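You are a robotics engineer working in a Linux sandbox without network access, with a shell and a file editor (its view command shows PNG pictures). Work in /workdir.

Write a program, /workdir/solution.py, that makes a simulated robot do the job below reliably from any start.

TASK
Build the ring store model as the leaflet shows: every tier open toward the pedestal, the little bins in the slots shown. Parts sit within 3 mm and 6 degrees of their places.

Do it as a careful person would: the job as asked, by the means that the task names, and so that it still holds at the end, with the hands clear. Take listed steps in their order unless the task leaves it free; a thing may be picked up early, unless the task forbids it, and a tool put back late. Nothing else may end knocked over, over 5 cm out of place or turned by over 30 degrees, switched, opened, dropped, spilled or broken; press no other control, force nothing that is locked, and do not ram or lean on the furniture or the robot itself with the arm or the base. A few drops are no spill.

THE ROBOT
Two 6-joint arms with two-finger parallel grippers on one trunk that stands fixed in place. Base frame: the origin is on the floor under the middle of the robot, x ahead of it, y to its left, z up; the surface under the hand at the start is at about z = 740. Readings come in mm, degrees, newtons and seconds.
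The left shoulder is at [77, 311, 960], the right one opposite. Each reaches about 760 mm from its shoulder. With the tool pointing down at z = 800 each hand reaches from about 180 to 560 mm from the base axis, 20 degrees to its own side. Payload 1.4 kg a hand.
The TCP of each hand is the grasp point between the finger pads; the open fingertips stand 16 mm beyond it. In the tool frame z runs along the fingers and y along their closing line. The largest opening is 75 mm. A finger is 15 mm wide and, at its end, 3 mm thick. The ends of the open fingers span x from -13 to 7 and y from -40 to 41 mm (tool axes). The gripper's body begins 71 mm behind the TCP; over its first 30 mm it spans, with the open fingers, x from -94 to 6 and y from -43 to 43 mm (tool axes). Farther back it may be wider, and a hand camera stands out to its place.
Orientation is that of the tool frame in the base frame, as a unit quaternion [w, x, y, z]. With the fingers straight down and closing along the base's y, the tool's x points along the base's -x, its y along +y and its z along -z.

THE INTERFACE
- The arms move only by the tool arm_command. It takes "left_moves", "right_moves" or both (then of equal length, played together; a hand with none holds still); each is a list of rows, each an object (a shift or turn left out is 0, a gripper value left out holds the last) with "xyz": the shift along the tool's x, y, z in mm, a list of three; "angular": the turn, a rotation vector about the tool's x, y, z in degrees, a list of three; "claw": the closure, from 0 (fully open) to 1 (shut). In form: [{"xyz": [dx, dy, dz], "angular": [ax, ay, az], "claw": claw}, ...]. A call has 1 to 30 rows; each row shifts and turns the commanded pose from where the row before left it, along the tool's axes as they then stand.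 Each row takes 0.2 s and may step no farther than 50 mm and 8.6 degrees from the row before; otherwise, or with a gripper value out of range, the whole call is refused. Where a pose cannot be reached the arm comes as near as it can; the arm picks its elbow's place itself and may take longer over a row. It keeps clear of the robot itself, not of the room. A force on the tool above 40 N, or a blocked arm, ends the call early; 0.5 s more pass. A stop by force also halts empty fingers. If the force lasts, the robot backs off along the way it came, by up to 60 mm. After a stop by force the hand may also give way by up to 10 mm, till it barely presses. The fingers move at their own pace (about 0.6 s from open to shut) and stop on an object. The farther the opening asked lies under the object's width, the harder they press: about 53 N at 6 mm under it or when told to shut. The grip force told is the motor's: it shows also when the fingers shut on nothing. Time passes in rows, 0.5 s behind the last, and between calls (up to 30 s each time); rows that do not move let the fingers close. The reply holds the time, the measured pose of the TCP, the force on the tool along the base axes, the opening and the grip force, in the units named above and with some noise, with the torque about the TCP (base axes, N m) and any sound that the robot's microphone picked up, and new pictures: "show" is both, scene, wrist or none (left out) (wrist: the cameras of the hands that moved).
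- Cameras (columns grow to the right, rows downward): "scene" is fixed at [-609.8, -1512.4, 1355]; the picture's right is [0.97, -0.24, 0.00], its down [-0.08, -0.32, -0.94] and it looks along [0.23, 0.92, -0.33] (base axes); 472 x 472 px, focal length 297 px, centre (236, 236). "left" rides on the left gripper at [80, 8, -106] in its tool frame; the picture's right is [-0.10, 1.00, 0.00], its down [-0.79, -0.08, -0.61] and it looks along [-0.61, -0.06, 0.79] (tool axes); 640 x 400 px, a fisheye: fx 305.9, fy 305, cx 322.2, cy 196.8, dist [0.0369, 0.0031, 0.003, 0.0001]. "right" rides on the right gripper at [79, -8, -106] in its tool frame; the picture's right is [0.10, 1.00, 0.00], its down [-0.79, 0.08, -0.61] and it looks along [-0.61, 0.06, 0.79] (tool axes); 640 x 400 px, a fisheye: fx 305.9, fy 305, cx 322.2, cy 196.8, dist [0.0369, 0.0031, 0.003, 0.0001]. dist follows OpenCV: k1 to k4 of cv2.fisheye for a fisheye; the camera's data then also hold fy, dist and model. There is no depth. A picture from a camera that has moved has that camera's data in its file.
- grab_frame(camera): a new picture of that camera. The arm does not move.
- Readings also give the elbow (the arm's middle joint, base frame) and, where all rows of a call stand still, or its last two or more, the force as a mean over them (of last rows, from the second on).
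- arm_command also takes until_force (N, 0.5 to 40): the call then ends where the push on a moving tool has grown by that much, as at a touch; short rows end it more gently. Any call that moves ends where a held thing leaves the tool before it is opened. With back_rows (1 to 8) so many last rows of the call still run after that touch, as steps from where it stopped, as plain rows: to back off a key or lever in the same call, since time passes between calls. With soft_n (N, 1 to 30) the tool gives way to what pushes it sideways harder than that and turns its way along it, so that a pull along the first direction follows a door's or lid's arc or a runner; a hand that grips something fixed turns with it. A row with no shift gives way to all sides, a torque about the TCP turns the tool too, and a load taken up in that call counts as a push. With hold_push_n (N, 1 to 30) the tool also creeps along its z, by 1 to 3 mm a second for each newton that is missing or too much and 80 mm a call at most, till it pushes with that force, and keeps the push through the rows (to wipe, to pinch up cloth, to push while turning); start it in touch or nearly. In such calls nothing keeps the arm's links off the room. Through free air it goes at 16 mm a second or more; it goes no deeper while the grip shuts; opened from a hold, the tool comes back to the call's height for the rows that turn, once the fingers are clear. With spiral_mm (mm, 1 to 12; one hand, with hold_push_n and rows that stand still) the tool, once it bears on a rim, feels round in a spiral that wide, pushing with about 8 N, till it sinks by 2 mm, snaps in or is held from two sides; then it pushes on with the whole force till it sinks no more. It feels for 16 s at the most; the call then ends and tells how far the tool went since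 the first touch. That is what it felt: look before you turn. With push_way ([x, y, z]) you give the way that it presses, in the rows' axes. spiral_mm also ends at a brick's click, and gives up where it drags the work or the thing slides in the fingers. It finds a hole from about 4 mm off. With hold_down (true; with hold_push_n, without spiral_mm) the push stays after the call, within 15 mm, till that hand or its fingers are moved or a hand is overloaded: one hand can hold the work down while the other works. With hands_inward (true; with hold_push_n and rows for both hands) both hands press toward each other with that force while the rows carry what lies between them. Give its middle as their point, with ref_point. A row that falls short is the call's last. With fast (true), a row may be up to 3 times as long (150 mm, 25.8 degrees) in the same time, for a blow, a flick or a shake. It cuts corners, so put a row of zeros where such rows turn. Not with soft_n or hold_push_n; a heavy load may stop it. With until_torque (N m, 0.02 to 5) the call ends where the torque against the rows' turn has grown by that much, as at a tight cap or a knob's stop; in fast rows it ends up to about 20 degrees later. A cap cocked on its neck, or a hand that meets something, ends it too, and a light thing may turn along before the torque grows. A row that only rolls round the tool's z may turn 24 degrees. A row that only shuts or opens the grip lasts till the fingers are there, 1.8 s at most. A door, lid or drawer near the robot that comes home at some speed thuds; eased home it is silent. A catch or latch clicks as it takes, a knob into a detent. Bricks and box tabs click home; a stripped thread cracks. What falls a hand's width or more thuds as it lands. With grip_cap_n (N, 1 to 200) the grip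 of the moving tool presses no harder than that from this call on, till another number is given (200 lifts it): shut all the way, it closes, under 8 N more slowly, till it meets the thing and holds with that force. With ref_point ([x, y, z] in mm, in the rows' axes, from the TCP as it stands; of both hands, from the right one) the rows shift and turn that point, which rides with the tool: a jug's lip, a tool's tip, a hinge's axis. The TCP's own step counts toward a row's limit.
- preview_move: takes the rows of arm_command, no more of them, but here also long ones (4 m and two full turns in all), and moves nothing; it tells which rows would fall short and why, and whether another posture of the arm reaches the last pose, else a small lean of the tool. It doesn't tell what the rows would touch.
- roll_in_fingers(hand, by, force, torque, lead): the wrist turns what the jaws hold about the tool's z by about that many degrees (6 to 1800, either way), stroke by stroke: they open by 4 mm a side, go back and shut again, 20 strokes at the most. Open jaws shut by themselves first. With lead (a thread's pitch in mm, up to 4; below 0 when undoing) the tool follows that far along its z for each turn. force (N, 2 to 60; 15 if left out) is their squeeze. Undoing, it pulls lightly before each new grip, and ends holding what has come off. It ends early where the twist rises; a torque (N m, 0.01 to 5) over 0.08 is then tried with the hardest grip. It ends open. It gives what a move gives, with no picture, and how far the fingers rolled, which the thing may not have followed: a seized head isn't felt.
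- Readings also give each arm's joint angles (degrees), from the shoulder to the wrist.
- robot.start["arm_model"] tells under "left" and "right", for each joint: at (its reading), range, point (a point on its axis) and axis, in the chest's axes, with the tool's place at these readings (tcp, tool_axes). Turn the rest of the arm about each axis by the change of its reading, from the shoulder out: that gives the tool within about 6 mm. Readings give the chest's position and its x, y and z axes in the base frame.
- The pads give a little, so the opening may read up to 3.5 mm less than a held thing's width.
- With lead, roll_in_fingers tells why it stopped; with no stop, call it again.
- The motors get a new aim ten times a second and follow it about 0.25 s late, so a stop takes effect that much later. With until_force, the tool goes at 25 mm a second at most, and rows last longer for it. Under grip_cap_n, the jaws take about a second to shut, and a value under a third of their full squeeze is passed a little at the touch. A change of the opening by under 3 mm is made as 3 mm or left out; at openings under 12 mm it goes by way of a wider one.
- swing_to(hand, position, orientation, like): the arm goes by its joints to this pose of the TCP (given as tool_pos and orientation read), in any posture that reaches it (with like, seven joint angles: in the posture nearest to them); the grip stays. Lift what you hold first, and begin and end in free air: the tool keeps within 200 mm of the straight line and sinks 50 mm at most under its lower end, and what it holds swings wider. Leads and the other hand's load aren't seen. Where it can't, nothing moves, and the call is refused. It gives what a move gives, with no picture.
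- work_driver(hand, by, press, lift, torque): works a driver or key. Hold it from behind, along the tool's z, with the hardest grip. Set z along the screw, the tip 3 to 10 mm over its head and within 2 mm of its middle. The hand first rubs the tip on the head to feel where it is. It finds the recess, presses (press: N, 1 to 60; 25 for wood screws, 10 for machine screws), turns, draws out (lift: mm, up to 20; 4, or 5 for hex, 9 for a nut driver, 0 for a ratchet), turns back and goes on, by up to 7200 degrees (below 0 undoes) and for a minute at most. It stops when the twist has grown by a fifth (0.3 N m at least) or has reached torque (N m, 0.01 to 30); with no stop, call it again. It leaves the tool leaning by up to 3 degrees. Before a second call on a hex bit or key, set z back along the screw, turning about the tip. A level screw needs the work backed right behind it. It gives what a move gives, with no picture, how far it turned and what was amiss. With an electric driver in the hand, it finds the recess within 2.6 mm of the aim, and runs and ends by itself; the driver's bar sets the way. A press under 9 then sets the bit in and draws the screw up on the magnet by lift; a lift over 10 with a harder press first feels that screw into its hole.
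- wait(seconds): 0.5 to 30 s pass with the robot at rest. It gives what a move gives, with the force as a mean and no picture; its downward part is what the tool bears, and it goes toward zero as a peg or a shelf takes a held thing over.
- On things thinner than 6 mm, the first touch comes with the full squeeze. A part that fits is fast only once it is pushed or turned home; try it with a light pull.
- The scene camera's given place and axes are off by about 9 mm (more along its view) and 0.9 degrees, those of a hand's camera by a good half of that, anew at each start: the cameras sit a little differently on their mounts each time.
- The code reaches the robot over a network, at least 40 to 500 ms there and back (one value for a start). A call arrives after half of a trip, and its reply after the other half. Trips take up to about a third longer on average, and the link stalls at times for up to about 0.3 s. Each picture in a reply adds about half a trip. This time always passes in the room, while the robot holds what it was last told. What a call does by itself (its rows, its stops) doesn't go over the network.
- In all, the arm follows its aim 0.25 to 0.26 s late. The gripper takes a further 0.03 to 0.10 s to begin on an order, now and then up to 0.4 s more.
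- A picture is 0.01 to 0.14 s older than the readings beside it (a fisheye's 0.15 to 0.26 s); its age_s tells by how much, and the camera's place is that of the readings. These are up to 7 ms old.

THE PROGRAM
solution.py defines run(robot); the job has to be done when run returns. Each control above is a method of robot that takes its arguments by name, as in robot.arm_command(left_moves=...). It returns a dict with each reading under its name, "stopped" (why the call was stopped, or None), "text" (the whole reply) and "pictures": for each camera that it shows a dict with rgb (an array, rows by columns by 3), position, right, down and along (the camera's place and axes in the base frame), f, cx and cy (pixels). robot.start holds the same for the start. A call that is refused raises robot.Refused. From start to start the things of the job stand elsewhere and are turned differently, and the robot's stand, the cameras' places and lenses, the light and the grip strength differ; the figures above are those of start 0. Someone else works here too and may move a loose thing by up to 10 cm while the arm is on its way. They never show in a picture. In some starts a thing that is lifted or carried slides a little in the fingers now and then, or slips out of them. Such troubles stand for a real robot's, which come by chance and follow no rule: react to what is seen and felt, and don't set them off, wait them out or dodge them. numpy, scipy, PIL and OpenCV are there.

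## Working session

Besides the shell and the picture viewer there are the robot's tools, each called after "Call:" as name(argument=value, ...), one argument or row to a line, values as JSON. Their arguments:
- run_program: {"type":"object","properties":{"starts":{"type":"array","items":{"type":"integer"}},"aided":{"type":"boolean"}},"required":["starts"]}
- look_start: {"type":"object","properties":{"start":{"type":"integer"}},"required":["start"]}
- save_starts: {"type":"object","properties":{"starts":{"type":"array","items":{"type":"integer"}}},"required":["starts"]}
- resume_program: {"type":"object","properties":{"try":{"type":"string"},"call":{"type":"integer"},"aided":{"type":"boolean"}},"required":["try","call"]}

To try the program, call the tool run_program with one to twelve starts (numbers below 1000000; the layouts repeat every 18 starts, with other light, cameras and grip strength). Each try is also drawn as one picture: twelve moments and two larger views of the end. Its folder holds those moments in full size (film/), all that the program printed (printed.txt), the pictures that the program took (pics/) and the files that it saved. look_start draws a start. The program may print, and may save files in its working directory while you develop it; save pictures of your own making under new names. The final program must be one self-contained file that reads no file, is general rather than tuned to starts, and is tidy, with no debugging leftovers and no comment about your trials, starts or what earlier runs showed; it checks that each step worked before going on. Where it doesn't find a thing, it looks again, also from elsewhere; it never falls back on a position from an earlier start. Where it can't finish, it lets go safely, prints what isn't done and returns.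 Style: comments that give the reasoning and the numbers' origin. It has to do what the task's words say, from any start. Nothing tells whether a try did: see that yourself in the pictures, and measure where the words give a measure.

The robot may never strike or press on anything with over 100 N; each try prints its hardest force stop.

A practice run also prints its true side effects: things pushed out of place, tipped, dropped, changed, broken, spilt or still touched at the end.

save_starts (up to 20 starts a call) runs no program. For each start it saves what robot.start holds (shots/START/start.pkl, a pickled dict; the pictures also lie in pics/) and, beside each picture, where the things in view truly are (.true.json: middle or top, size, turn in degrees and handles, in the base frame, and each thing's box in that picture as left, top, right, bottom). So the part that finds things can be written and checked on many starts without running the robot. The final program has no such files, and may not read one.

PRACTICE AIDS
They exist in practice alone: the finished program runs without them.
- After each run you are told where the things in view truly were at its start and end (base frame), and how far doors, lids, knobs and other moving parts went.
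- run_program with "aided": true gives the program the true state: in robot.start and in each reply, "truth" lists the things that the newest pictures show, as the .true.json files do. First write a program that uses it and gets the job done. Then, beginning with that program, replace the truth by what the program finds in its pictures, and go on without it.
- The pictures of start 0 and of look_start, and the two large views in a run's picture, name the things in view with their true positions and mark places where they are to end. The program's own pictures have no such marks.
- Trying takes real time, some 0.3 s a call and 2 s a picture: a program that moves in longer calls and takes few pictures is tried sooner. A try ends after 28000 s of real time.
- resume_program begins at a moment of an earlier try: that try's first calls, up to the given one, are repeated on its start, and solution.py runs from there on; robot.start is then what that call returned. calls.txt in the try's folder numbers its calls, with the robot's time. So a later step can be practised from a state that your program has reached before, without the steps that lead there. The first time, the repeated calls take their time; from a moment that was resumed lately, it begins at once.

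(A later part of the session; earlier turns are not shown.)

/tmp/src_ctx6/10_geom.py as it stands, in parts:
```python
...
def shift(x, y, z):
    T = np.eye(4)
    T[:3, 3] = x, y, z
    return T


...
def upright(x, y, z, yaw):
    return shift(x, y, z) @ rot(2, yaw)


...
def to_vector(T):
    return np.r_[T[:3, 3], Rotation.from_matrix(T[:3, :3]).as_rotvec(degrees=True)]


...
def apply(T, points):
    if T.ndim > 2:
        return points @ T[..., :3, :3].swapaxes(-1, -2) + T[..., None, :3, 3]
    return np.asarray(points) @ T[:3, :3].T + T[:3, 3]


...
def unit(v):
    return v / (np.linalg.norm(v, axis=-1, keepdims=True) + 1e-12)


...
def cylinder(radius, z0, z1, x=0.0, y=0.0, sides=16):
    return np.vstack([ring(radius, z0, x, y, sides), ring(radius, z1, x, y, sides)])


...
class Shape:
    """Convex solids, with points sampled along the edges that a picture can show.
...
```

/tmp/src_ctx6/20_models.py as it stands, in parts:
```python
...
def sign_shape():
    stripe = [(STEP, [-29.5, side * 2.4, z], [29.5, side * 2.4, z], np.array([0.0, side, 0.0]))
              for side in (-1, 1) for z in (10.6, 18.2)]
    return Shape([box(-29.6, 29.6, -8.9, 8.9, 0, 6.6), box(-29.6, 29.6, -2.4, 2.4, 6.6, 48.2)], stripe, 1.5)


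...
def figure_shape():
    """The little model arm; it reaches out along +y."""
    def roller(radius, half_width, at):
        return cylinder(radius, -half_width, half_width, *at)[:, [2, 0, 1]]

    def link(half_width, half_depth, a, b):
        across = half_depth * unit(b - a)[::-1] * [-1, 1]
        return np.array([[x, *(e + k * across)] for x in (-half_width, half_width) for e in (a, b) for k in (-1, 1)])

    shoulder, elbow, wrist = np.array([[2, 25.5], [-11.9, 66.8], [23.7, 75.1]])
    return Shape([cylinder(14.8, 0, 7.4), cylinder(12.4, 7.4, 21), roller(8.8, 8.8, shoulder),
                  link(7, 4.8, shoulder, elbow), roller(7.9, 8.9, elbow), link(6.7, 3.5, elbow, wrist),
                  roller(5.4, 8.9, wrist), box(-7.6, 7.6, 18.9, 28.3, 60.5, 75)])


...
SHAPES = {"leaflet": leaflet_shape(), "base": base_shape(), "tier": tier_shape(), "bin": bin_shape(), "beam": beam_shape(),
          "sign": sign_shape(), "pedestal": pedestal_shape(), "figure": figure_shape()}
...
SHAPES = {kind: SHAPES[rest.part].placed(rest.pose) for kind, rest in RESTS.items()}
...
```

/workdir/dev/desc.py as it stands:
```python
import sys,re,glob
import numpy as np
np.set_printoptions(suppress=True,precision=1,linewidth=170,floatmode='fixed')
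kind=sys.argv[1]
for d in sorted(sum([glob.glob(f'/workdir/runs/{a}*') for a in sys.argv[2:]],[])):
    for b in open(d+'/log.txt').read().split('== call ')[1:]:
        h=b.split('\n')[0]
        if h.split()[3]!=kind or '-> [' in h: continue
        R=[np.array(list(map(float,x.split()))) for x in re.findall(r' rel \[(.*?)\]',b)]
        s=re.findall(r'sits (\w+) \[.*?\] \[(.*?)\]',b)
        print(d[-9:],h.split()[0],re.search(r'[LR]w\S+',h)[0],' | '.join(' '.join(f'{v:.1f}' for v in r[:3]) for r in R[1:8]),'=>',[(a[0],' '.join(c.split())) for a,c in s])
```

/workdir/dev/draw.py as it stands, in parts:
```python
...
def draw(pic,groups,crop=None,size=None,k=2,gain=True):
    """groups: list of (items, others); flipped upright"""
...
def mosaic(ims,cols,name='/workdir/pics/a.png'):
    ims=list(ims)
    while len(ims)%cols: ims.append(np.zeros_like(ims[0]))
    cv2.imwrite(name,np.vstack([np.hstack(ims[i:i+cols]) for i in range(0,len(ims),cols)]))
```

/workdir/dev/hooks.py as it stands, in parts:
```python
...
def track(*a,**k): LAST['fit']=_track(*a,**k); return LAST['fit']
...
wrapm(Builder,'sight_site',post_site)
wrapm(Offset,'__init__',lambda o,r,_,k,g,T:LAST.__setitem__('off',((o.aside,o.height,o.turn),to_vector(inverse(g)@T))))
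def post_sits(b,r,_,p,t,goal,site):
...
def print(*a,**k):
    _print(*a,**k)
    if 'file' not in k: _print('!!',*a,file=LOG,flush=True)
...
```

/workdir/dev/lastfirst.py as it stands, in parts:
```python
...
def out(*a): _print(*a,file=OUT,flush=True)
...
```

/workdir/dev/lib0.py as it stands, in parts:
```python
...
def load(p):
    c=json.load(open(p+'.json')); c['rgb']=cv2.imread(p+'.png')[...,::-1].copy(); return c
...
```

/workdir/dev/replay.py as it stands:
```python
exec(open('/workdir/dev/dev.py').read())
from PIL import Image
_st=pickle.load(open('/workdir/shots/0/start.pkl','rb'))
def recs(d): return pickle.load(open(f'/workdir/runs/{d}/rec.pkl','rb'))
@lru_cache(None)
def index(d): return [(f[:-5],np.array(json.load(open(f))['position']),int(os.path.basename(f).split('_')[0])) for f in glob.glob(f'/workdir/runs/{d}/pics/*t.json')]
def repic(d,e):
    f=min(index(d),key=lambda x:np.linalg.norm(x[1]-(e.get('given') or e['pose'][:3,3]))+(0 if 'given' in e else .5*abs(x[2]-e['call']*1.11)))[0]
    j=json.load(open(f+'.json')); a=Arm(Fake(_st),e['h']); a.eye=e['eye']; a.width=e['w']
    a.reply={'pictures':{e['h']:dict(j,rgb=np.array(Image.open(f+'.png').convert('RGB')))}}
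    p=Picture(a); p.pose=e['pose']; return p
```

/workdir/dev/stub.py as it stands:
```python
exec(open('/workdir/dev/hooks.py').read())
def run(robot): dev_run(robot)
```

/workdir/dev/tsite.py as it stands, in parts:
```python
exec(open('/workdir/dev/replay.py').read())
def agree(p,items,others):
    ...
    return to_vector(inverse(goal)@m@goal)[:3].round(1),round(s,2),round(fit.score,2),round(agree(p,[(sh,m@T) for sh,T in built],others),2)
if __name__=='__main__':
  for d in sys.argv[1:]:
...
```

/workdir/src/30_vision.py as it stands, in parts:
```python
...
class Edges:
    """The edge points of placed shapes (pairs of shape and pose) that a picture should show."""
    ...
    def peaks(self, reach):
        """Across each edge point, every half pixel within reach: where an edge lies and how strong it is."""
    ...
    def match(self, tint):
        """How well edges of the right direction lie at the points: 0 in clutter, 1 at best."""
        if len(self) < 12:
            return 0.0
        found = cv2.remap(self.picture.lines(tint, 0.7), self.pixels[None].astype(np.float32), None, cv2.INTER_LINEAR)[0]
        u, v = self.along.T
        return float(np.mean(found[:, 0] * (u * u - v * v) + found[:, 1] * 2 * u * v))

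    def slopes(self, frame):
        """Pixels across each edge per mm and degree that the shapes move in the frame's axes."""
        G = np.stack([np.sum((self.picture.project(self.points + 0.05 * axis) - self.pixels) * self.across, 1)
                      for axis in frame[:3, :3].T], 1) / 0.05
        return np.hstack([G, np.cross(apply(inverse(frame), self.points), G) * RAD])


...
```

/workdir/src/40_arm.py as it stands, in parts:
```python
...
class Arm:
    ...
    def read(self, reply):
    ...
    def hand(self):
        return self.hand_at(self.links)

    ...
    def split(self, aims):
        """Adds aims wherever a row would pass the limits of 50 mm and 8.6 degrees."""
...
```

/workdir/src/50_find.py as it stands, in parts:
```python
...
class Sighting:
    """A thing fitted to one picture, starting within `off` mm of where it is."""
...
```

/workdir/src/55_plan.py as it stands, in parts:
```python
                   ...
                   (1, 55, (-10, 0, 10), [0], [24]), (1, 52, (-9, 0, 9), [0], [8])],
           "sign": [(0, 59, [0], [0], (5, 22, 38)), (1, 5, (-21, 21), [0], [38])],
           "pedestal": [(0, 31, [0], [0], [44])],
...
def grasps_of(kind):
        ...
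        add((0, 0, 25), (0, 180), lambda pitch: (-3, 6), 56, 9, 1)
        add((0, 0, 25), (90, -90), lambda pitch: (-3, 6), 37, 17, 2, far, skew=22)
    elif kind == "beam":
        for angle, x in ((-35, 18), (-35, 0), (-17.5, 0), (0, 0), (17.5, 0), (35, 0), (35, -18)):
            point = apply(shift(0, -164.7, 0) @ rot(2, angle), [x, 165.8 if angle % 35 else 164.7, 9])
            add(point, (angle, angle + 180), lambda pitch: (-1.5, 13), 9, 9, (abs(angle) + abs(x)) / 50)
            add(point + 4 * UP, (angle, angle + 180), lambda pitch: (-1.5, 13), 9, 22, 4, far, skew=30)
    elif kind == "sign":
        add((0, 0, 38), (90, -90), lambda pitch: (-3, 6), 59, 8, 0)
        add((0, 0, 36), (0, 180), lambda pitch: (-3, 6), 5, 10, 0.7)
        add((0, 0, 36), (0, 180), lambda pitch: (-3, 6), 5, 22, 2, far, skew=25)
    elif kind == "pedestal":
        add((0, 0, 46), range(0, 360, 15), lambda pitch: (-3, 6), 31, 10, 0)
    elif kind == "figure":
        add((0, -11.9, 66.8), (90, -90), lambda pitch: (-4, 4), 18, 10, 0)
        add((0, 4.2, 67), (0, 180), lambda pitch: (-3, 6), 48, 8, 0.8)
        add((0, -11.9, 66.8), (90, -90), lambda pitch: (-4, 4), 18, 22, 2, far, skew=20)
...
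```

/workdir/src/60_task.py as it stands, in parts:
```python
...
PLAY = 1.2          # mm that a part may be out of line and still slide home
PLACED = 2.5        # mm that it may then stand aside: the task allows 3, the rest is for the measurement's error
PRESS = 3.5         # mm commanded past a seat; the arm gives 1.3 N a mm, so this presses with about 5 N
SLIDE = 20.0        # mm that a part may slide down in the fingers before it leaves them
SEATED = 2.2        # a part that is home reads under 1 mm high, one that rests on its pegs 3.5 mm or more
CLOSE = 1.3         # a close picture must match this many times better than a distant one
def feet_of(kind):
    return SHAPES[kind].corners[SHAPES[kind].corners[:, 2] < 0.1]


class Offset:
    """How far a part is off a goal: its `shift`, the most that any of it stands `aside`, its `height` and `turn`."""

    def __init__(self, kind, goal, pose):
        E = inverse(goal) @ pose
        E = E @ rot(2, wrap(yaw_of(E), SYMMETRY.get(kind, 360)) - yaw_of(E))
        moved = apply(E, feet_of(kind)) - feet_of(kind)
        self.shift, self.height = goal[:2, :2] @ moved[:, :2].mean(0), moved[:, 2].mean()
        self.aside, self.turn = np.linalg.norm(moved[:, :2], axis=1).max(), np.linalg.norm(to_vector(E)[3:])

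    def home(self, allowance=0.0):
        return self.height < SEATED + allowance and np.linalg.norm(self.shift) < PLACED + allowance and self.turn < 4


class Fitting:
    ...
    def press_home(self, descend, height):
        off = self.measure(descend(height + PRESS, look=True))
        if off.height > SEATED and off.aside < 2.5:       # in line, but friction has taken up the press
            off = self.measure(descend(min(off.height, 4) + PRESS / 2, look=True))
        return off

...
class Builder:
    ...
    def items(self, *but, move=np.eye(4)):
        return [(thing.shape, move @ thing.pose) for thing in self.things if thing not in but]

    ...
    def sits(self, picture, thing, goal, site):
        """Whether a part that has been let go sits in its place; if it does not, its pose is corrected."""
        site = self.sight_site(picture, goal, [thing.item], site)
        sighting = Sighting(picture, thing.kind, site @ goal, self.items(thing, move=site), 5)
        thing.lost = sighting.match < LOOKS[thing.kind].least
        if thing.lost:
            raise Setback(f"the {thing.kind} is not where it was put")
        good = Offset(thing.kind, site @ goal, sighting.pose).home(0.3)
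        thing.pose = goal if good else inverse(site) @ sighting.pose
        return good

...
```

```bash
cd /workdir; python - <<'EOF'
import json,glob
S={}
for f in glob.glob('shots/*/pics/*.true.json')+glob.glob('runs/*/pics/*.true.json'):
    for t in json.load(open(f))['things']: S.setdefault(t['name'],set()).add((tuple(t['size']),tuple(t['foot_top_z'])))
for k,v in S.items(): print(k,list(v)[:6])
EOF
ls runs/031_start3/m runs/031_start8/m; cat dev/fitparts2.py | head -70
```

```text
model base [((280.0, 220.0, 22.0), (740.0, 762.0))]
rack tier [((58.0, 56.0, 44.0), (740.0, 784.0))]
model bin [((35.0, 54.0, 30.0), (740.0, 770.0))]
runs/031_start3/m:
024.jpg
236.jpg
464.jpg
694.jpg
715.jpg
740.jpg

runs/031_start8/m:
024.jpg
313.jpg
335.jpg
358.jpg
src=open('/workdir/dev/fitparts.py').read(); exec(src[:src.index("if __name__")])
src=open('/workdir/dev/fittier.py').read(); exec(src[src.index('def build'):src.index("if __name__")])
def bbeam(p):
    S=[]; ends=[]
    for a in (35,0,-35):
        T=shift(0,-165,0)@rot(2,a); S.append(apply(T,box(-p['l'],p['l'],p['r0'],p['r1'],0,p['h'])))
    for s in (1,-1):
        S.append(np.vstack([apply(shift(0,-165,0)@rot(2,a),[[x,r,z] for r in(p['r0'],p['r1']) for z in(0,p['h'])]) for a,x in((35*s,s*p['l']),(0,-s*p['l']))]))
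    return Shape(S,(),2.5)
log=loadlog('dev/log8.pkl')+loadlog('dev/log7.pkl'); masks={h:dark_mask([e['pic'] for e in log if e['h']==h and e['tag'] not in('grip','claw')]) for h in('left','right')}
par.update(h=39,uh=2.5,fh=2.51,sy=17.7,pw=4.55,pd=4.55,rw=4.25,rh=5,bw=4.25,bh=4,u0=7.2,u1=19.94,uf=-34,kz0=16.5,kz1=24.5,ky0=17.8,ky1=21,fy0=16.5,fy1=22.2,dw=1.2,dh=1.8,d0=7,d1=32,sr=2,s1=3.5)
P['tier']=(build,par,(373.5,417,-5.7),('sx','fh','uh','u1','bw','dw','s1','fy1'))
P['arm'][1].update(wy=25,wz=73,ez=67,gy0=21,gy1=29,gz=58); P['arm']=P['arm'][:2]+((269,-184,160),())
P['sign']=P['sign'][:2]+((500,-296,17),()); P['ped']=P['ped'][:2]+((391.5,-513,0),('r0',)); P['bin']=P['bin'][:2]+((295,-347,83),('b2','a1','b1','fl'))
P['beam']=(bbeam,dict(l=29,r0=160.5,r1=169.5,h=18),(582,262,-90),('r1',)); ims=[]
for k,(b,p,(x,y,yaw),fix) in P.items():
    obs=[e for e in log if e['tag']==k]; sh=b(p); T0=upright(x,y,740,yaw)
    if k=='beam':
        e=obs[2]; a=e['pic'].onz([639-201/1.3,399-120-(584-364)/1.3],758); c=e['pic'].onz([639-652/1.3,399-120-(548-364)/1.3],758); yaw=np.degrees(np.arctan2(*(c-a)[1::-1])); T0=upright(*((a+c)/2)[:2],740,yaw)@shift(0,46,0)
    for e in obs:
        e['mask']=m=masks[e['h']]; T=search(e['pic'],sh,T0,mask=m,span=(8,8,4,6),steps=(1,1,2,2))[0]
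        e['T'],e['q'],r=track(e['pic'],sh,T,reaches=(4,3),prior=(3,3,2,.5,.5,1),mask=m)
    free=[j for j in p if j not in fix]
    # poses are held near the calibrated ones, which gives the scale
    from scipy.spatial import cKDTree
    for it,(reach,sg) in enumerate([(5,2)]*3+[(3,1.2)]*3+[(2,.7)]*3):
        sh=b(p); D=[]
        for j in free:
            s2=b({**p,j:p[j]+.02}); _,n=cKDTree(np.hstack([s2.points,s2.normals1+s2.normals2])).query(np.hstack([sh.points,sh.normals1+sh.normals2]))
            d=s2.points[n]-sh.points; d-=sh.tangents*np.sum(d*sh.tangents,1,keepdims=True); d/=.02; d[np.linalg.norm(d,axis=1)>8]=0; D.append(d)
        D=np.array(D); H=np.eye(len(free))*2; g=np.zeros(len(free))
        for o in obs:
            pic=o['pic']; T=o['T']; T=upright(T[0,3],T[1,3],740,yaw_of(T)); T,o['q'],o['rms']=track(pic,sh,T,(),(reach,2),prior=(5,5,.7,.3,.3,5),mask=o['mask']); o['T']=T
            i=visible(pic,sh,T,(),o['mask']); Q=apply(T,sh.points[i]); uv,n,off,st=peaks(pic,Q,sh.tangents[i]@T[:3,:3].T,sh.kinds[i],reach); r,w=em(off,st,sg)
            J=jac(pic,Q,n,apply(T,sh.centre)); K=np.einsum('knj,nj->nk',D[:,i]@T[:3,:3].T,J[:,:3])
            Hp=(J.T*w)@J+np.diag([.01,.01,.5,8,8,.01]); C=(J.T*w)@K; H+=(K.T*w)@K-C.T@np.linalg.solve(Hp,C); g+=(K.T*w)@r-C.T@np.linalg.solve(Hp,(J.T*w)@r-np.r_[0,0,.5*(T[2,3]-740),0,0,0])
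        for j,v in zip(free,np.linalg.solve(H,g)): p[j]+=v
    print(k,{j:round(float(v),1) for j,v in p.items()}); print(' q',np.array([o['q'] for o in obs]),'z',np.array([o['T'][2,3]-740 for o in obs]))
    sh=b(p); ims+=[upover(e['pic'],sh,e['T'],sh.radius*1.05,290,e['mask']) for e in obs[:4]]
mosaic(ims,6)
```

```bash
cd /workdir; cat > dev/lookat.py <<'EOF'
exec(open('/workdir/dev/replay.py').read())
def views(d,kind):
    R=recs(d); L={r['call'] for r in R if r['tag']=='load'}; out=[]
    for r in R:
        if r['tag']=='site' and r['call'] not in L:
            th=[t for t in r['things'] if t[0]==kind and t[2]]
            if th and np.allclose(th[0][1],r['goal']): out.append((repic(d,r),r['site']@r['goal'],r))
    return out
if __name__=='__main__':
    ims=[]
    for kind in sys.argv[2:]:
        for p,T,r in views(sys.argv[1],kind):
            ims.append(draw(p,[([(SHAPES[kind],T)],[])],'1.3',500))
    mosaic(ims,3)
EOF
python dev/lookat.py 031_start3 sign figure
```

```text
(no output)
```

View /workdir/pics/a.png

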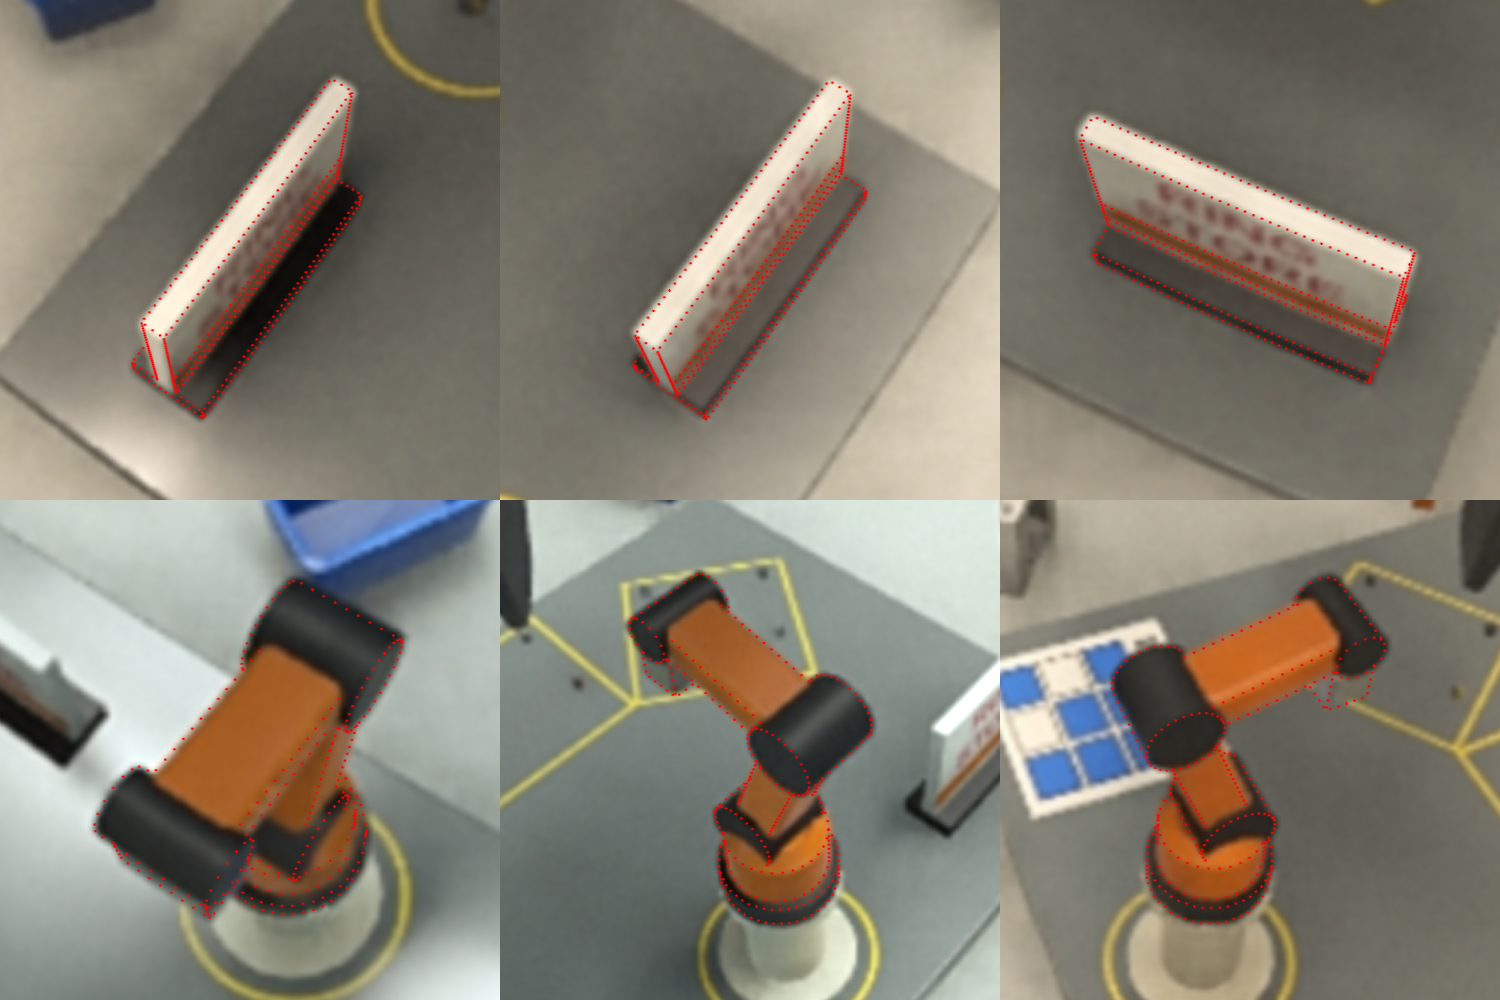

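```bash
cd /workdir; cat > dev/fit3.py <<'EOF'
__name__='x'
exec(open('/workdir/dev/lookat.py').read())
from scipy.spatial import cKDTree
def bsign(p):
    st=[(STEP,[-p['l']+.2,s*p['t'],z],[p['l']-.2,s*p['t'],z],np.array([0.,s,0.])) for s in(-1,1) for z in(p['s0'],p['s1'])]
    return Shape([box(-p['fl'],p['fl'],-p['fw'],p['fw'],0,p['fh']),box(-p['l'],p['l'],-p['t'],p['t'],p['fh'],p['h'])],st,1.5)
def bfig(p):
    def roller(radius, half_width, at): return cylinder(radius, -half_width, half_width, *at)[:, [2, 0, 1]]
    def link(half_width, half_depth, a, b):
        across = half_depth * unit(b - a)[::-1] * [-1, 1]
        return np.array([[x, *(e + k * across)] for x in (-half_width, half_width) for e in (a, b) for k in (-1, 1)])
    s,e,w=np.array([[p['sy'],p['sz']],[p['ey'],p['ez']],[p['wy'],p['wz']]])
    return Shape([cylinder(p['r0'],0,p['h0']),cylinder(p['r1'],p['h0'],p['h1']),roller(p['sr'],p['sw'],s),link(p['w1'],p['d1'],s,e),roller(p['er'],p['ew'],e),link(p['w2'],p['d2'],e,w),roller(p['wr'],p['ww'],w),box(-p['gw'],p['gw'],p['g0'],p['g1'],p['gz'],75)])
P={'sign':(bsign,dict(l=29.6,fl=29.7,t=2.4,h=48.2,fw=8.9,fh=6.6,s0=10.6,s1=18.2)),
   'figure':(bfig,dict(sy=2,sz=25.5,ey=-11.9,ez=66.8,wy=23.7,wz=75.1,r0=14.8,h0=7.4,r1=12.4,h1=21,sr=8.8,sw=8.8,w1=7,d1=4.8,er=7.9,ew=8.9,w2=6.7,d2=3.5,wr=5.4,ww=8.9,gw=7.6,g0=18.9,g1=28.3,gz=60.5))}
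def fit(kind,runs):
    b,p=P[kind]; p=dict(p); V=[(n,pic,T) for n,d in enumerate(runs) for pic,T,r in views(d,kind)]; X=np.zeros((len(runs),3)); Y=np.zeros((len(V),3)); names=list(p); N=len(names)
    for reach,w in [(4,1.6)]*2+[(3,1.)]*3+[(2,.6)]*3:
        sh=b(p); D=[]
        for j in names:
            s2=b({**p,j:p[j]+.02}); _,n=cKDTree(np.hstack([s2.points,s2.normals1+s2.normals2])).query(np.hstack([sh.points,sh.normals1+sh.normals2]))
            d=s2.points[n]-sh.points; d-=sh.tangents*np.sum(d*sh.tangents,1,keepdims=True); d/=.02; d[np.linalg.norm(d,axis=1)>8]=0; D.append(d)
        D=np.array(D); M=N+3*len(runs)+3*len(V); pr=np.r_[[1/1.5**2]*N,[1/.4**2]*3*len(runs),[1/.3**2]*3*len(V)]; H=np.diag(pr); g=-pr*np.r_[[p[j]-P[kind][1][j] for j in names],X.ravel(),Y.ravel()]; tree=cKDTree(sh.points)
        for v,(n,pic,T0) in enumerate(V):
            T=T0@upright(X[n,0],X[n,1],0,X[n,2])@shift(*Y[v]); e=Edges(pic,[(sh,T)]); i=tree.query(apply(inverse(T),e.points))[1]
            where,worth=e.peaks(reach); share=worth*np.exp(-.5*(where/w)**2); tot=share.sum(1); r=(share*where).sum(1)/(tot+1e-9); wt=tot/(tot+.15)/(2*w)**2
            J=e.slopes(T); A=np.zeros((len(e),M)); A[:,:N]=np.einsum('knj,nj->nk',D[:,i],J[:,:3]); A[:,N+3*n:N+3*n+3]=J[:,[0,1,5]]; k=N+3*len(runs)+3*v; A[:,k:k+3]=J[:,:3]
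            H+=(A.T*wt)@A; g+=(A.T*wt)@r
        x=np.linalg.solve(H,g)
        for j,d in zip(names,x): p[j]+=d
        X+=x[N:N+3*len(runs)].reshape(-1,3); Y+=x[N+3*len(runs):].reshape(-1,3)
    print(kind,{j:round(float(v),1) for j,v in p.items()},'\nX',X,'\nY',Y.ravel().round(1)); SHAPES[kind]=b(p)
    for n,pic,T in V: s=Sighting(pic,kind,T,[],5); print('  ',to_vector(inverse(T)@s.pose)[:3].round(1),round(s.match,2))
    return p,V
if len(sys.argv)>1:
    for k in('sign','figure'):
        p,V=fit(k,sys.argv[1:])
    mosaic([draw(pic,[([(SHAPES[k],T)],[])],'1.3',500) for n,pic,T in V[:6]],3)
EOF
python dev/fit3.py 031_start3 031_start8; python - <<'EOF'
__name__='x'
exec(open('/workdir/dev/lookat.py').read())
ims=[]
for d in('031_start3','031_start8'):
    R=recs(d)
    for r in R:
        if r['tag']=='sight' and r['things'][r['i']][0]=='figure': p=repic(d,r); ims.append(draw(p,[([(SHAPES['figure'],r['things'][r['i']][1])],[(Shape([box(-900,900,-900,900,-900,900)],spacing=900),r['things'][r['i']][1])])],'1.3',400))
    for p,T,r in views(d,'figure')[2:]: ims.append(draw(p,[([(SHAPES['figure'],T)],[(Shape([box(-900,900,-900,900,-900,900)],spacing=900),T)])],'1.3',400))
mosaic(ims,4)
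EOF
```

```text
sign {'l': 30.0, 'fl': 30.3, 't': 2.6, 'h': 47.8, 'fw': 9.2, 'fh': 4.6, 's0': 9.5, 's1': 17.9} 
X [[ 0.22  0.23 -0.28]
 [ 0.56  0.14  0.26]] 
Y [-0.1 -0.   0.   0.3  0.1 -0.  -0.1  0.1 -0.  -0.1 -0.3  0.1  0.1  0.  -0.   0.4  0.4  0.1]
   [ 0.2  0.3 -0.1] 0.81
   [ 0.8  0.5 -1.5] 0.61
   [0.1 0.3 0.6] 0.75
   [ 0.6 -0.1  1.1] 0.85
   [ 0.8  0.1 -0.5] 0.66
   [1.  1.  1.2] 0.74
figure {'sy': 1.5, 'sz': 26.6, 'ey': -12.2, 'ez': 67.1, 'wy': 24.0, 'wz': 75.2, 'r0': 15.2, 'h0': 6.3, 'r1': 12.8, 'h1': 20.9, 'sr': 8.9, 'sw': 7.9, 'w1': 6.6, 'd1': 5.7, 'er': 7.9, 'ew': 9.0, 'w2': 6.8, 'd2': 3.2, 'wr': 5.4, 'ww': 9.0, 'gw': 7.5, 'g0': 19.2, 'g1': 28.9, 'gz': 60.4} 
X [[-0.11  0.    0.33]
 [-0.03 -0.1  -0.37]] 
Y [-0.2 -0.2  0.1  0.1 -0.1  0.  -0.   0.3  0.  -0.2  0.3 -0.   0.1 -0.1 -0.   0.1 -0.2 -0.1]
   [-0.6  0.3  0.6] 0.58
   [ 0.1 -0.   0. ] 0.62
   [-0.3  0.3 -0.2] 0.6
   [-0.3  0.3  0.2] 0.59
   [ 0.2 -0.4 -0. ] 0.59
   [ 0.3 -0.2 -0.4] 0.62
```

View /workdir/pics/a.png

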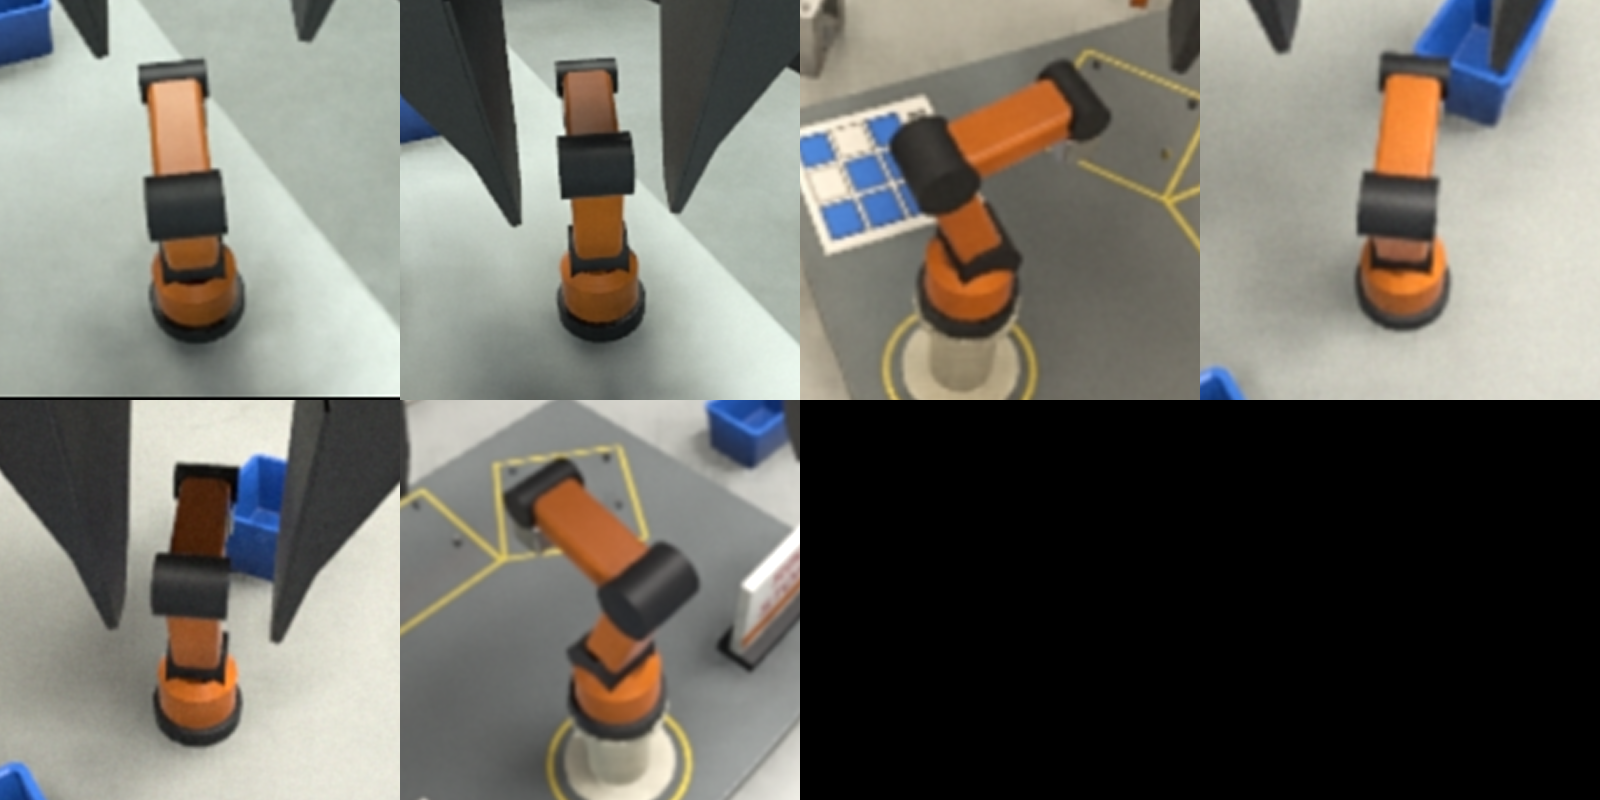

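```bash
cd /workdir; python - <<'EOF'
def sub(f,a,b):
    s=open(f).read(); assert s.count(a)==1,(f,a,s.count(a)); open(f,'w').write(s.replace(a,b))
M='src/20_models.py'
sub(M,'''    stripe = [(STEP, [-29.5, side * 2.4, z], [29.5, side * 2.4, z], np.array([0.0, side, 0.0]))
              for side in (-1, 1) for z in (10.6, 18.2)]
    return Shape([box(-29.6, 29.6, -8.9, 8.9, 0, 6.6), box(-29.6, 29.6, -2.4, 2.4, 6.6, 48.2)], stripe, 1.5)''','''    stripe = [(STEP, [-29.8, side * 2.6, z], [29.8, side * 2.6, z], np.array([0.0, side, 0.0]))
              for side in (-1, 1) for z in (9.6, 17.9)]
    return Shape([box(-30.1, 30.1, -9.1, 9.1, 0, 4.8), box(-30.1, 30.1, -2.6, 2.6, 4.8, 47.9)], stripe, 1.5)''')
sub(M,'''    shoulder, elbow, wrist = np.array([[2, 25.5], [-11.9, 66.8], [23.7, 75.1]])
    return Shape([cylinder(14.8, 0, 7.4), cylinder(12.4, 7.4, 21), roller(8.8, 8.8, shoulder),
                  link(7, 4.8, shoulder, elbow), roller(7.9, 8.9, elbow), link(6.7, 3.5, elbow, wrist),
                  roller(5.4, 8.9, wrist), box(-7.6, 7.6, 18.9, 28.3, 60.5, 75)])''','''    shoulder, elbow, wrist = np.array([[1.5, 26.6], [-12.2, 67.1], [24, 75.2]])
    return Shape([cylinder(15.2, 0, 6.3), cylinder(12.8, 6.3, 20.9), roller(8.9, 8, shoulder),
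                  link(6.6, 5.7, shoulder, elbow), roller(7.9, 9, elbow), link(6.8, 3.2, elbow, wrist),
                  roller(5.4, 9, wrist), box(-7.5, 7.5, 19.2, 28.9, 60.4, 75)])''')
EOF
cat > dev/inhand.py <<'EOF'
exec(open('/workdir/dev/replay.py').read())
np.set_printoptions(suppress=True,precision=1,linewidth=170,floatmode='fixed')
kind=sys.argv[1]
for d in sys.argv[2:]:
    R=recs(d); S={r['call']:r for r in R if r['tag']=='site'}; rows=[]
    for r in R:
        if r['tag']=='load' and r['things'][r['i']][0]==kind and r['call'] in S:
            s=S[r['call']]; G=s['site']@s['goal']; old=to_vector(inverse(G)@r['pose']@inverse(r['eye'])@r['held'])
            if old[2]>8.5: continue
            p=repic(d,r); T=p.hand@r['held']
            for _ in range(4): T=track(p,[(SHAPES[kind],T)],[],p.hand,(2,1,2,.7,2,.7),(3,2,2)).move@T
            rows.append(np.r_[old[:3],to_vector(inverse(G)@T)[:3],match(p,kind,T,[])*10])
            if len(rows)>45: break
    rows=np.array(rows)
    if len(rows):
        o=np.argsort(rows[:,5]); print(d,len(rows)); print(rows[o[np.unique(np.linspace(0,len(o)-1,7).astype(int))]]); print(rows[o[:3]])
EOF
python dev/inhand.py sign 031_start3 031_start8 027_start6 025_start3;  python dev/inhand.py figure 031_start3 031_start8 027_start6 025_start3
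```

```text
031_start3 46
[[-0.4  2.5  2.5 -0.4  0.5  1.2  7.5]
 [ 0.9 -2.1  7.0  1.0 -4.4  5.8  6.9]
 [ 2.3 -2.7  7.5  2.4 -5.0  6.3  6.7]
 [-1.6 -2.3  7.5 -1.7 -4.3  6.4  7.0]
 [-0.5 -0.3  7.6 -0.5 -2.4  6.5  7.0]
 [ 0.0 -3.7  7.7  0.1 -5.8  6.6  6.9]
 [ 3.5 -0.6  7.8  3.5 -2.6  6.7  6.8]]
[[-0.4  2.5  2.5 -0.4  0.5  1.2  7.5]
 [-0.5  2.3  2.6 -0.5  0.4  1.3  7.9]
 [-0.4  2.3  2.9 -0.4  0.3  1.5  7.8]]
031_start8 46
[[-0.7  2.3  1.8 -0.5  0.4  0.7  7.6]
 [ 2.5  0.7  6.9  2.8 -1.5  6.1  6.8]
 [ 0.3 -1.5  7.0  0.5 -3.7  6.2  6.8]
 [ 0.9 -2.6  7.2  1.2 -4.9  6.3  6.9]
 [ 1.8 -0.4  7.3  2.1 -2.6  6.3  7.0]
 [ 0.8 -1.9  7.3  1.1 -4.1  6.4  7.1]
 [ 2.8 -0.4  7.6  3.1 -2.6  6.6  7.1]]
[[-0.7  2.3  1.8 -0.5  0.4  0.7  7.6]
 [-0.6  2.6  2.3 -0.4  0.5  1.1  7.7]
 [ 0.2 -2.1  6.9  0.5 -4.4  5.9  6.5]]
027_start6 4
[[-0.2  1.9  1.1 -0.2  0.5  0.8  7.6]
 [ 0.5 -2.0  5.8  0.5 -3.8  6.0  6.8]
 [ 0.9 -1.9  6.1  0.9 -3.8  6.1  6.8]
 [ 0.1 -1.8  6.0 -0.0 -3.4  6.2  6.8]]
[[-0.2  1.9  1.1 -0.2  0.5  0.8  7.6]
 [ 0.5 -2.0  5.8  0.5 -3.8  6.0  6.8]
 [ 0.9 -1.9  6.1  0.9 -3.8  6.1  6.8]]
025_start3 2
[[-0.8  1.1  2.0 -0.7 -0.8  1.2  7.2]
 [ 0.7 -2.3  6.6  0.7 -4.5  6.0  6.7]]
[[-0.8  1.1  2.0 -0.7 -0.8  1.2  7.2]
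 [ 0.7 -2.3  6.6  0.7 -4.5  6.0  6.7]]
031_start3 1
[[-0.3 -2.1  1.8 -0.2 -0.3  0.9  6.2]]
[[-0.3 -2.1  1.8 -0.2 -0.3  0.9  6.2]]
031_start8 1
[[ 0.3 -2.3  1.6  0.1 -0.4  0.2  6.2]]
[[ 0.3 -2.3  1.6  0.1 -0.4  0.2  6.2]]
027_start6 1
[[ 0.6 -0.7  0.9 -0.9 -0.7 -0.6  6.0]]
[[ 0.6 -0.7  0.9 -0.9 -0.7 -0.6  6.0]]
025_start3 4
[[-0.5 -1.9  1.2 -0.5 -0.0  0.2  5.6]
 [ 1.9  0.3  8.1  1.9  2.0  7.2  5.9]
 [ 1.7 -0.0  8.2  1.7  1.7  7.3  5.6]
 [ 1.8  1.5  8.2  1.8  3.3  7.4  5.7]]
[[-0.5 -1.9  1.2 -0.5 -0.0  0.2  5.6]
 [ 1.9  0.3  8.1  1.9  2.0  7.2  5.9]
 [ 1.7 -0.0  8.2  1.7  1.7  7.3  5.6]]
```

```bash
cd /workdir; cat > dev/heights.py <<'EOF'
exec(open('/workdir/dev/replay.py').read())
H={}
for d in sorted(sum([glob.glob(f'/workdir/runs/{a}*') for a in sys.argv[1:]],[])):
    try: R=recs(d.split('/')[-1])
    except Exception: continue
    S={r['call']:r for r in R if r['tag']=='site'}
    for r in R:
        if r['tag']=='load' and r['call'] in S:
            k=r['things'][r['i']][0]; s=S[r['call']]; E=inverse(s['site']@s['goal'])@r['pose']@inverse(r['eye'])@r['held']; z=apply(E,feet_of(k))[:,2]
            if z.mean()<8: H.setdefault(k,[]).append((z.max(),z.mean(),np.linalg.norm(E[:2,3])))
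for k,v in H.items():
    v=np.array(v); print(k,'max ',np.histogram(v[:,0],np.arange(-1,10.1,.5))[0]); print(k,'mean',np.histogram(v[:,1],np.arange(-1,10.1,.5))[0],'seated xy',np.sort(v[v[:,1]<2,2])[-4:].round(1))
print(np.arange(-1,10,.5))
EOF
python dev/heights.py 025 026 027 028 029 030
```

```text
tier max  [ 0 12 22 16  0  0  0  0  1  2  0  0  0  2  2  1  1  3  0  0  0  0]
tier mean [ 1 16 24  9  0  1  0  0  1  1  0  0  0  3  1  1  3  1  0  0  0  0] seated xy [1.2 1.2 1.3 2.3]
bin max  [ 0  0  8 15 17  5  0  2  1  2  0  1  0  0  0  0  0  0  0  0  0  0]
bin mean [ 0  4  9 22  9  2  0  2  0  3  0  0  0  0  0  0  0  0  0  0  0  0] seated xy [2.1 2.2 2.3 2.4]
beam max  [ 0  0  0  9  3  1  0  0  0  3  1  2 19 14 11  2  0  1  3  0  0  1]
beam mean [ 0  0  7  6  0  0  0  1  4  2  4  7 18 12  5  1  2  3  0  0  0  0] seated xy [0.6 0.7 0.9 1.1]
sign max  [0 0 0 0 1 0 1 0 0 0 0 0 0 1 2 1 0 0 0 0 0 0]
sign mean [0 0 0 0 1 1 0 0 0 0 0 0 0 2 1 1 0 0 0 0 0 0] seated xy [1.4 1.9]
pedestal max  [0 2 0 0 0 0 0 0 0 0 0 0 0 0 0 0 0 0 0 0 0 0]
pedestal mean [1 1 0 0 0 0 0 0 0 0 0 0 0 0 0 0 0 0 0 0 0 0] seated xy [0.4 0.5]
figure max  [0 0 0 1 1 0 0 0 0 0 0 0 0 0 0 0 0 0 0 0 0 0]
figure mean [0 0 0 1 1 0 0 0 0 0 0 0 0 0 0 0 0 0 0 0 0 0] seated xy [0.9 2. ]
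[-1.  -0.5  0.   0.5  1.   1.5  2.   2.5  3.   3.5  4.   4.5  5.   5.5  6.   6.5  7.   7.5  8.   8.5  9.   9.5]
```

```bash
cd /workdir; python - <<'EOF'
def sub(f,a,b):
    s=open(f).read(); assert s.count(a)==1,(f,a,s.count(a)); open(f,'w').write(s.replace(a,b))
T='src/60_task.py'
sub(T,'''PLACED = 2.5        # mm that it may then stand aside: the task allows 3, the rest is for the measurement's error
''','''PLACED = 2.5        # mm that it may stand aside once down: the task allows 3, the rest is for the measurement's error
''')
sub(T,"SEATED = 2.2        # a part that is home reads under 1 mm high, one that rests on its pegs 3.5 mm or more","SEATED = 2.6        # a part that is home reads under 2 mm high all round, one that rests on a peg 3.5 mm or more")
sub(T,'''    """How far a part is off a goal: its `shift`, the most that any of it stands `aside`, its `height` and `turn`."""
''','''    """How far a part is off a goal: the mean `shift` and `height` of its underside, and the most of either."""
''')
sub(T,'''        self.aside, self.turn = np.linalg.norm(moved[:, :2], axis=1).max(), np.linalg.norm(to_vector(E)[3:])

    def home(self, allowance=0.0):
        return self.height < SEATED + allowance and np.linalg.norm(self.shift) < PLACED + allowance and self.turn < 4
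''','''        self.aside, self.highest = np.linalg.norm(moved[:, :2], axis=1).max(), moved[:, 2].max()
        self.turn = np.linalg.norm(to_vector(E)[3:])
        # Pegs hold a part in its place once it is down, even if the picture puts it a little aside.
        self.limit = PLACED if kind == "bin" else PLACED + 1

    def home(self, allowance=0.0):
        return self.highest < SEATED + allowance and np.linalg.norm(self.shift) < self.limit + allowance / 2 and self.turn < 4
''')
sub(T,"if off.height > SEATED and off.aside < 2.5:","if off.highest > SEATED and off.aside < 2.2:")
sub(T,".home(0.3)",".home(0.6)")
P='src/55_plan.py'
sub(P,"lambda pitch: (-3, 6), 59, 8, 0)","lambda pitch: (-3, 6), 60, 7.5, 0)")
sub(P,'"sign": [(0, 59,','"sign": [(0, 60,')
sub('dev/hooks.py',"(o.aside,o.height,o.turn)","(o.aside,o.highest,o.turn)")
EOF
cp dev/stub.py solution.py
```

```text
(no output)
```

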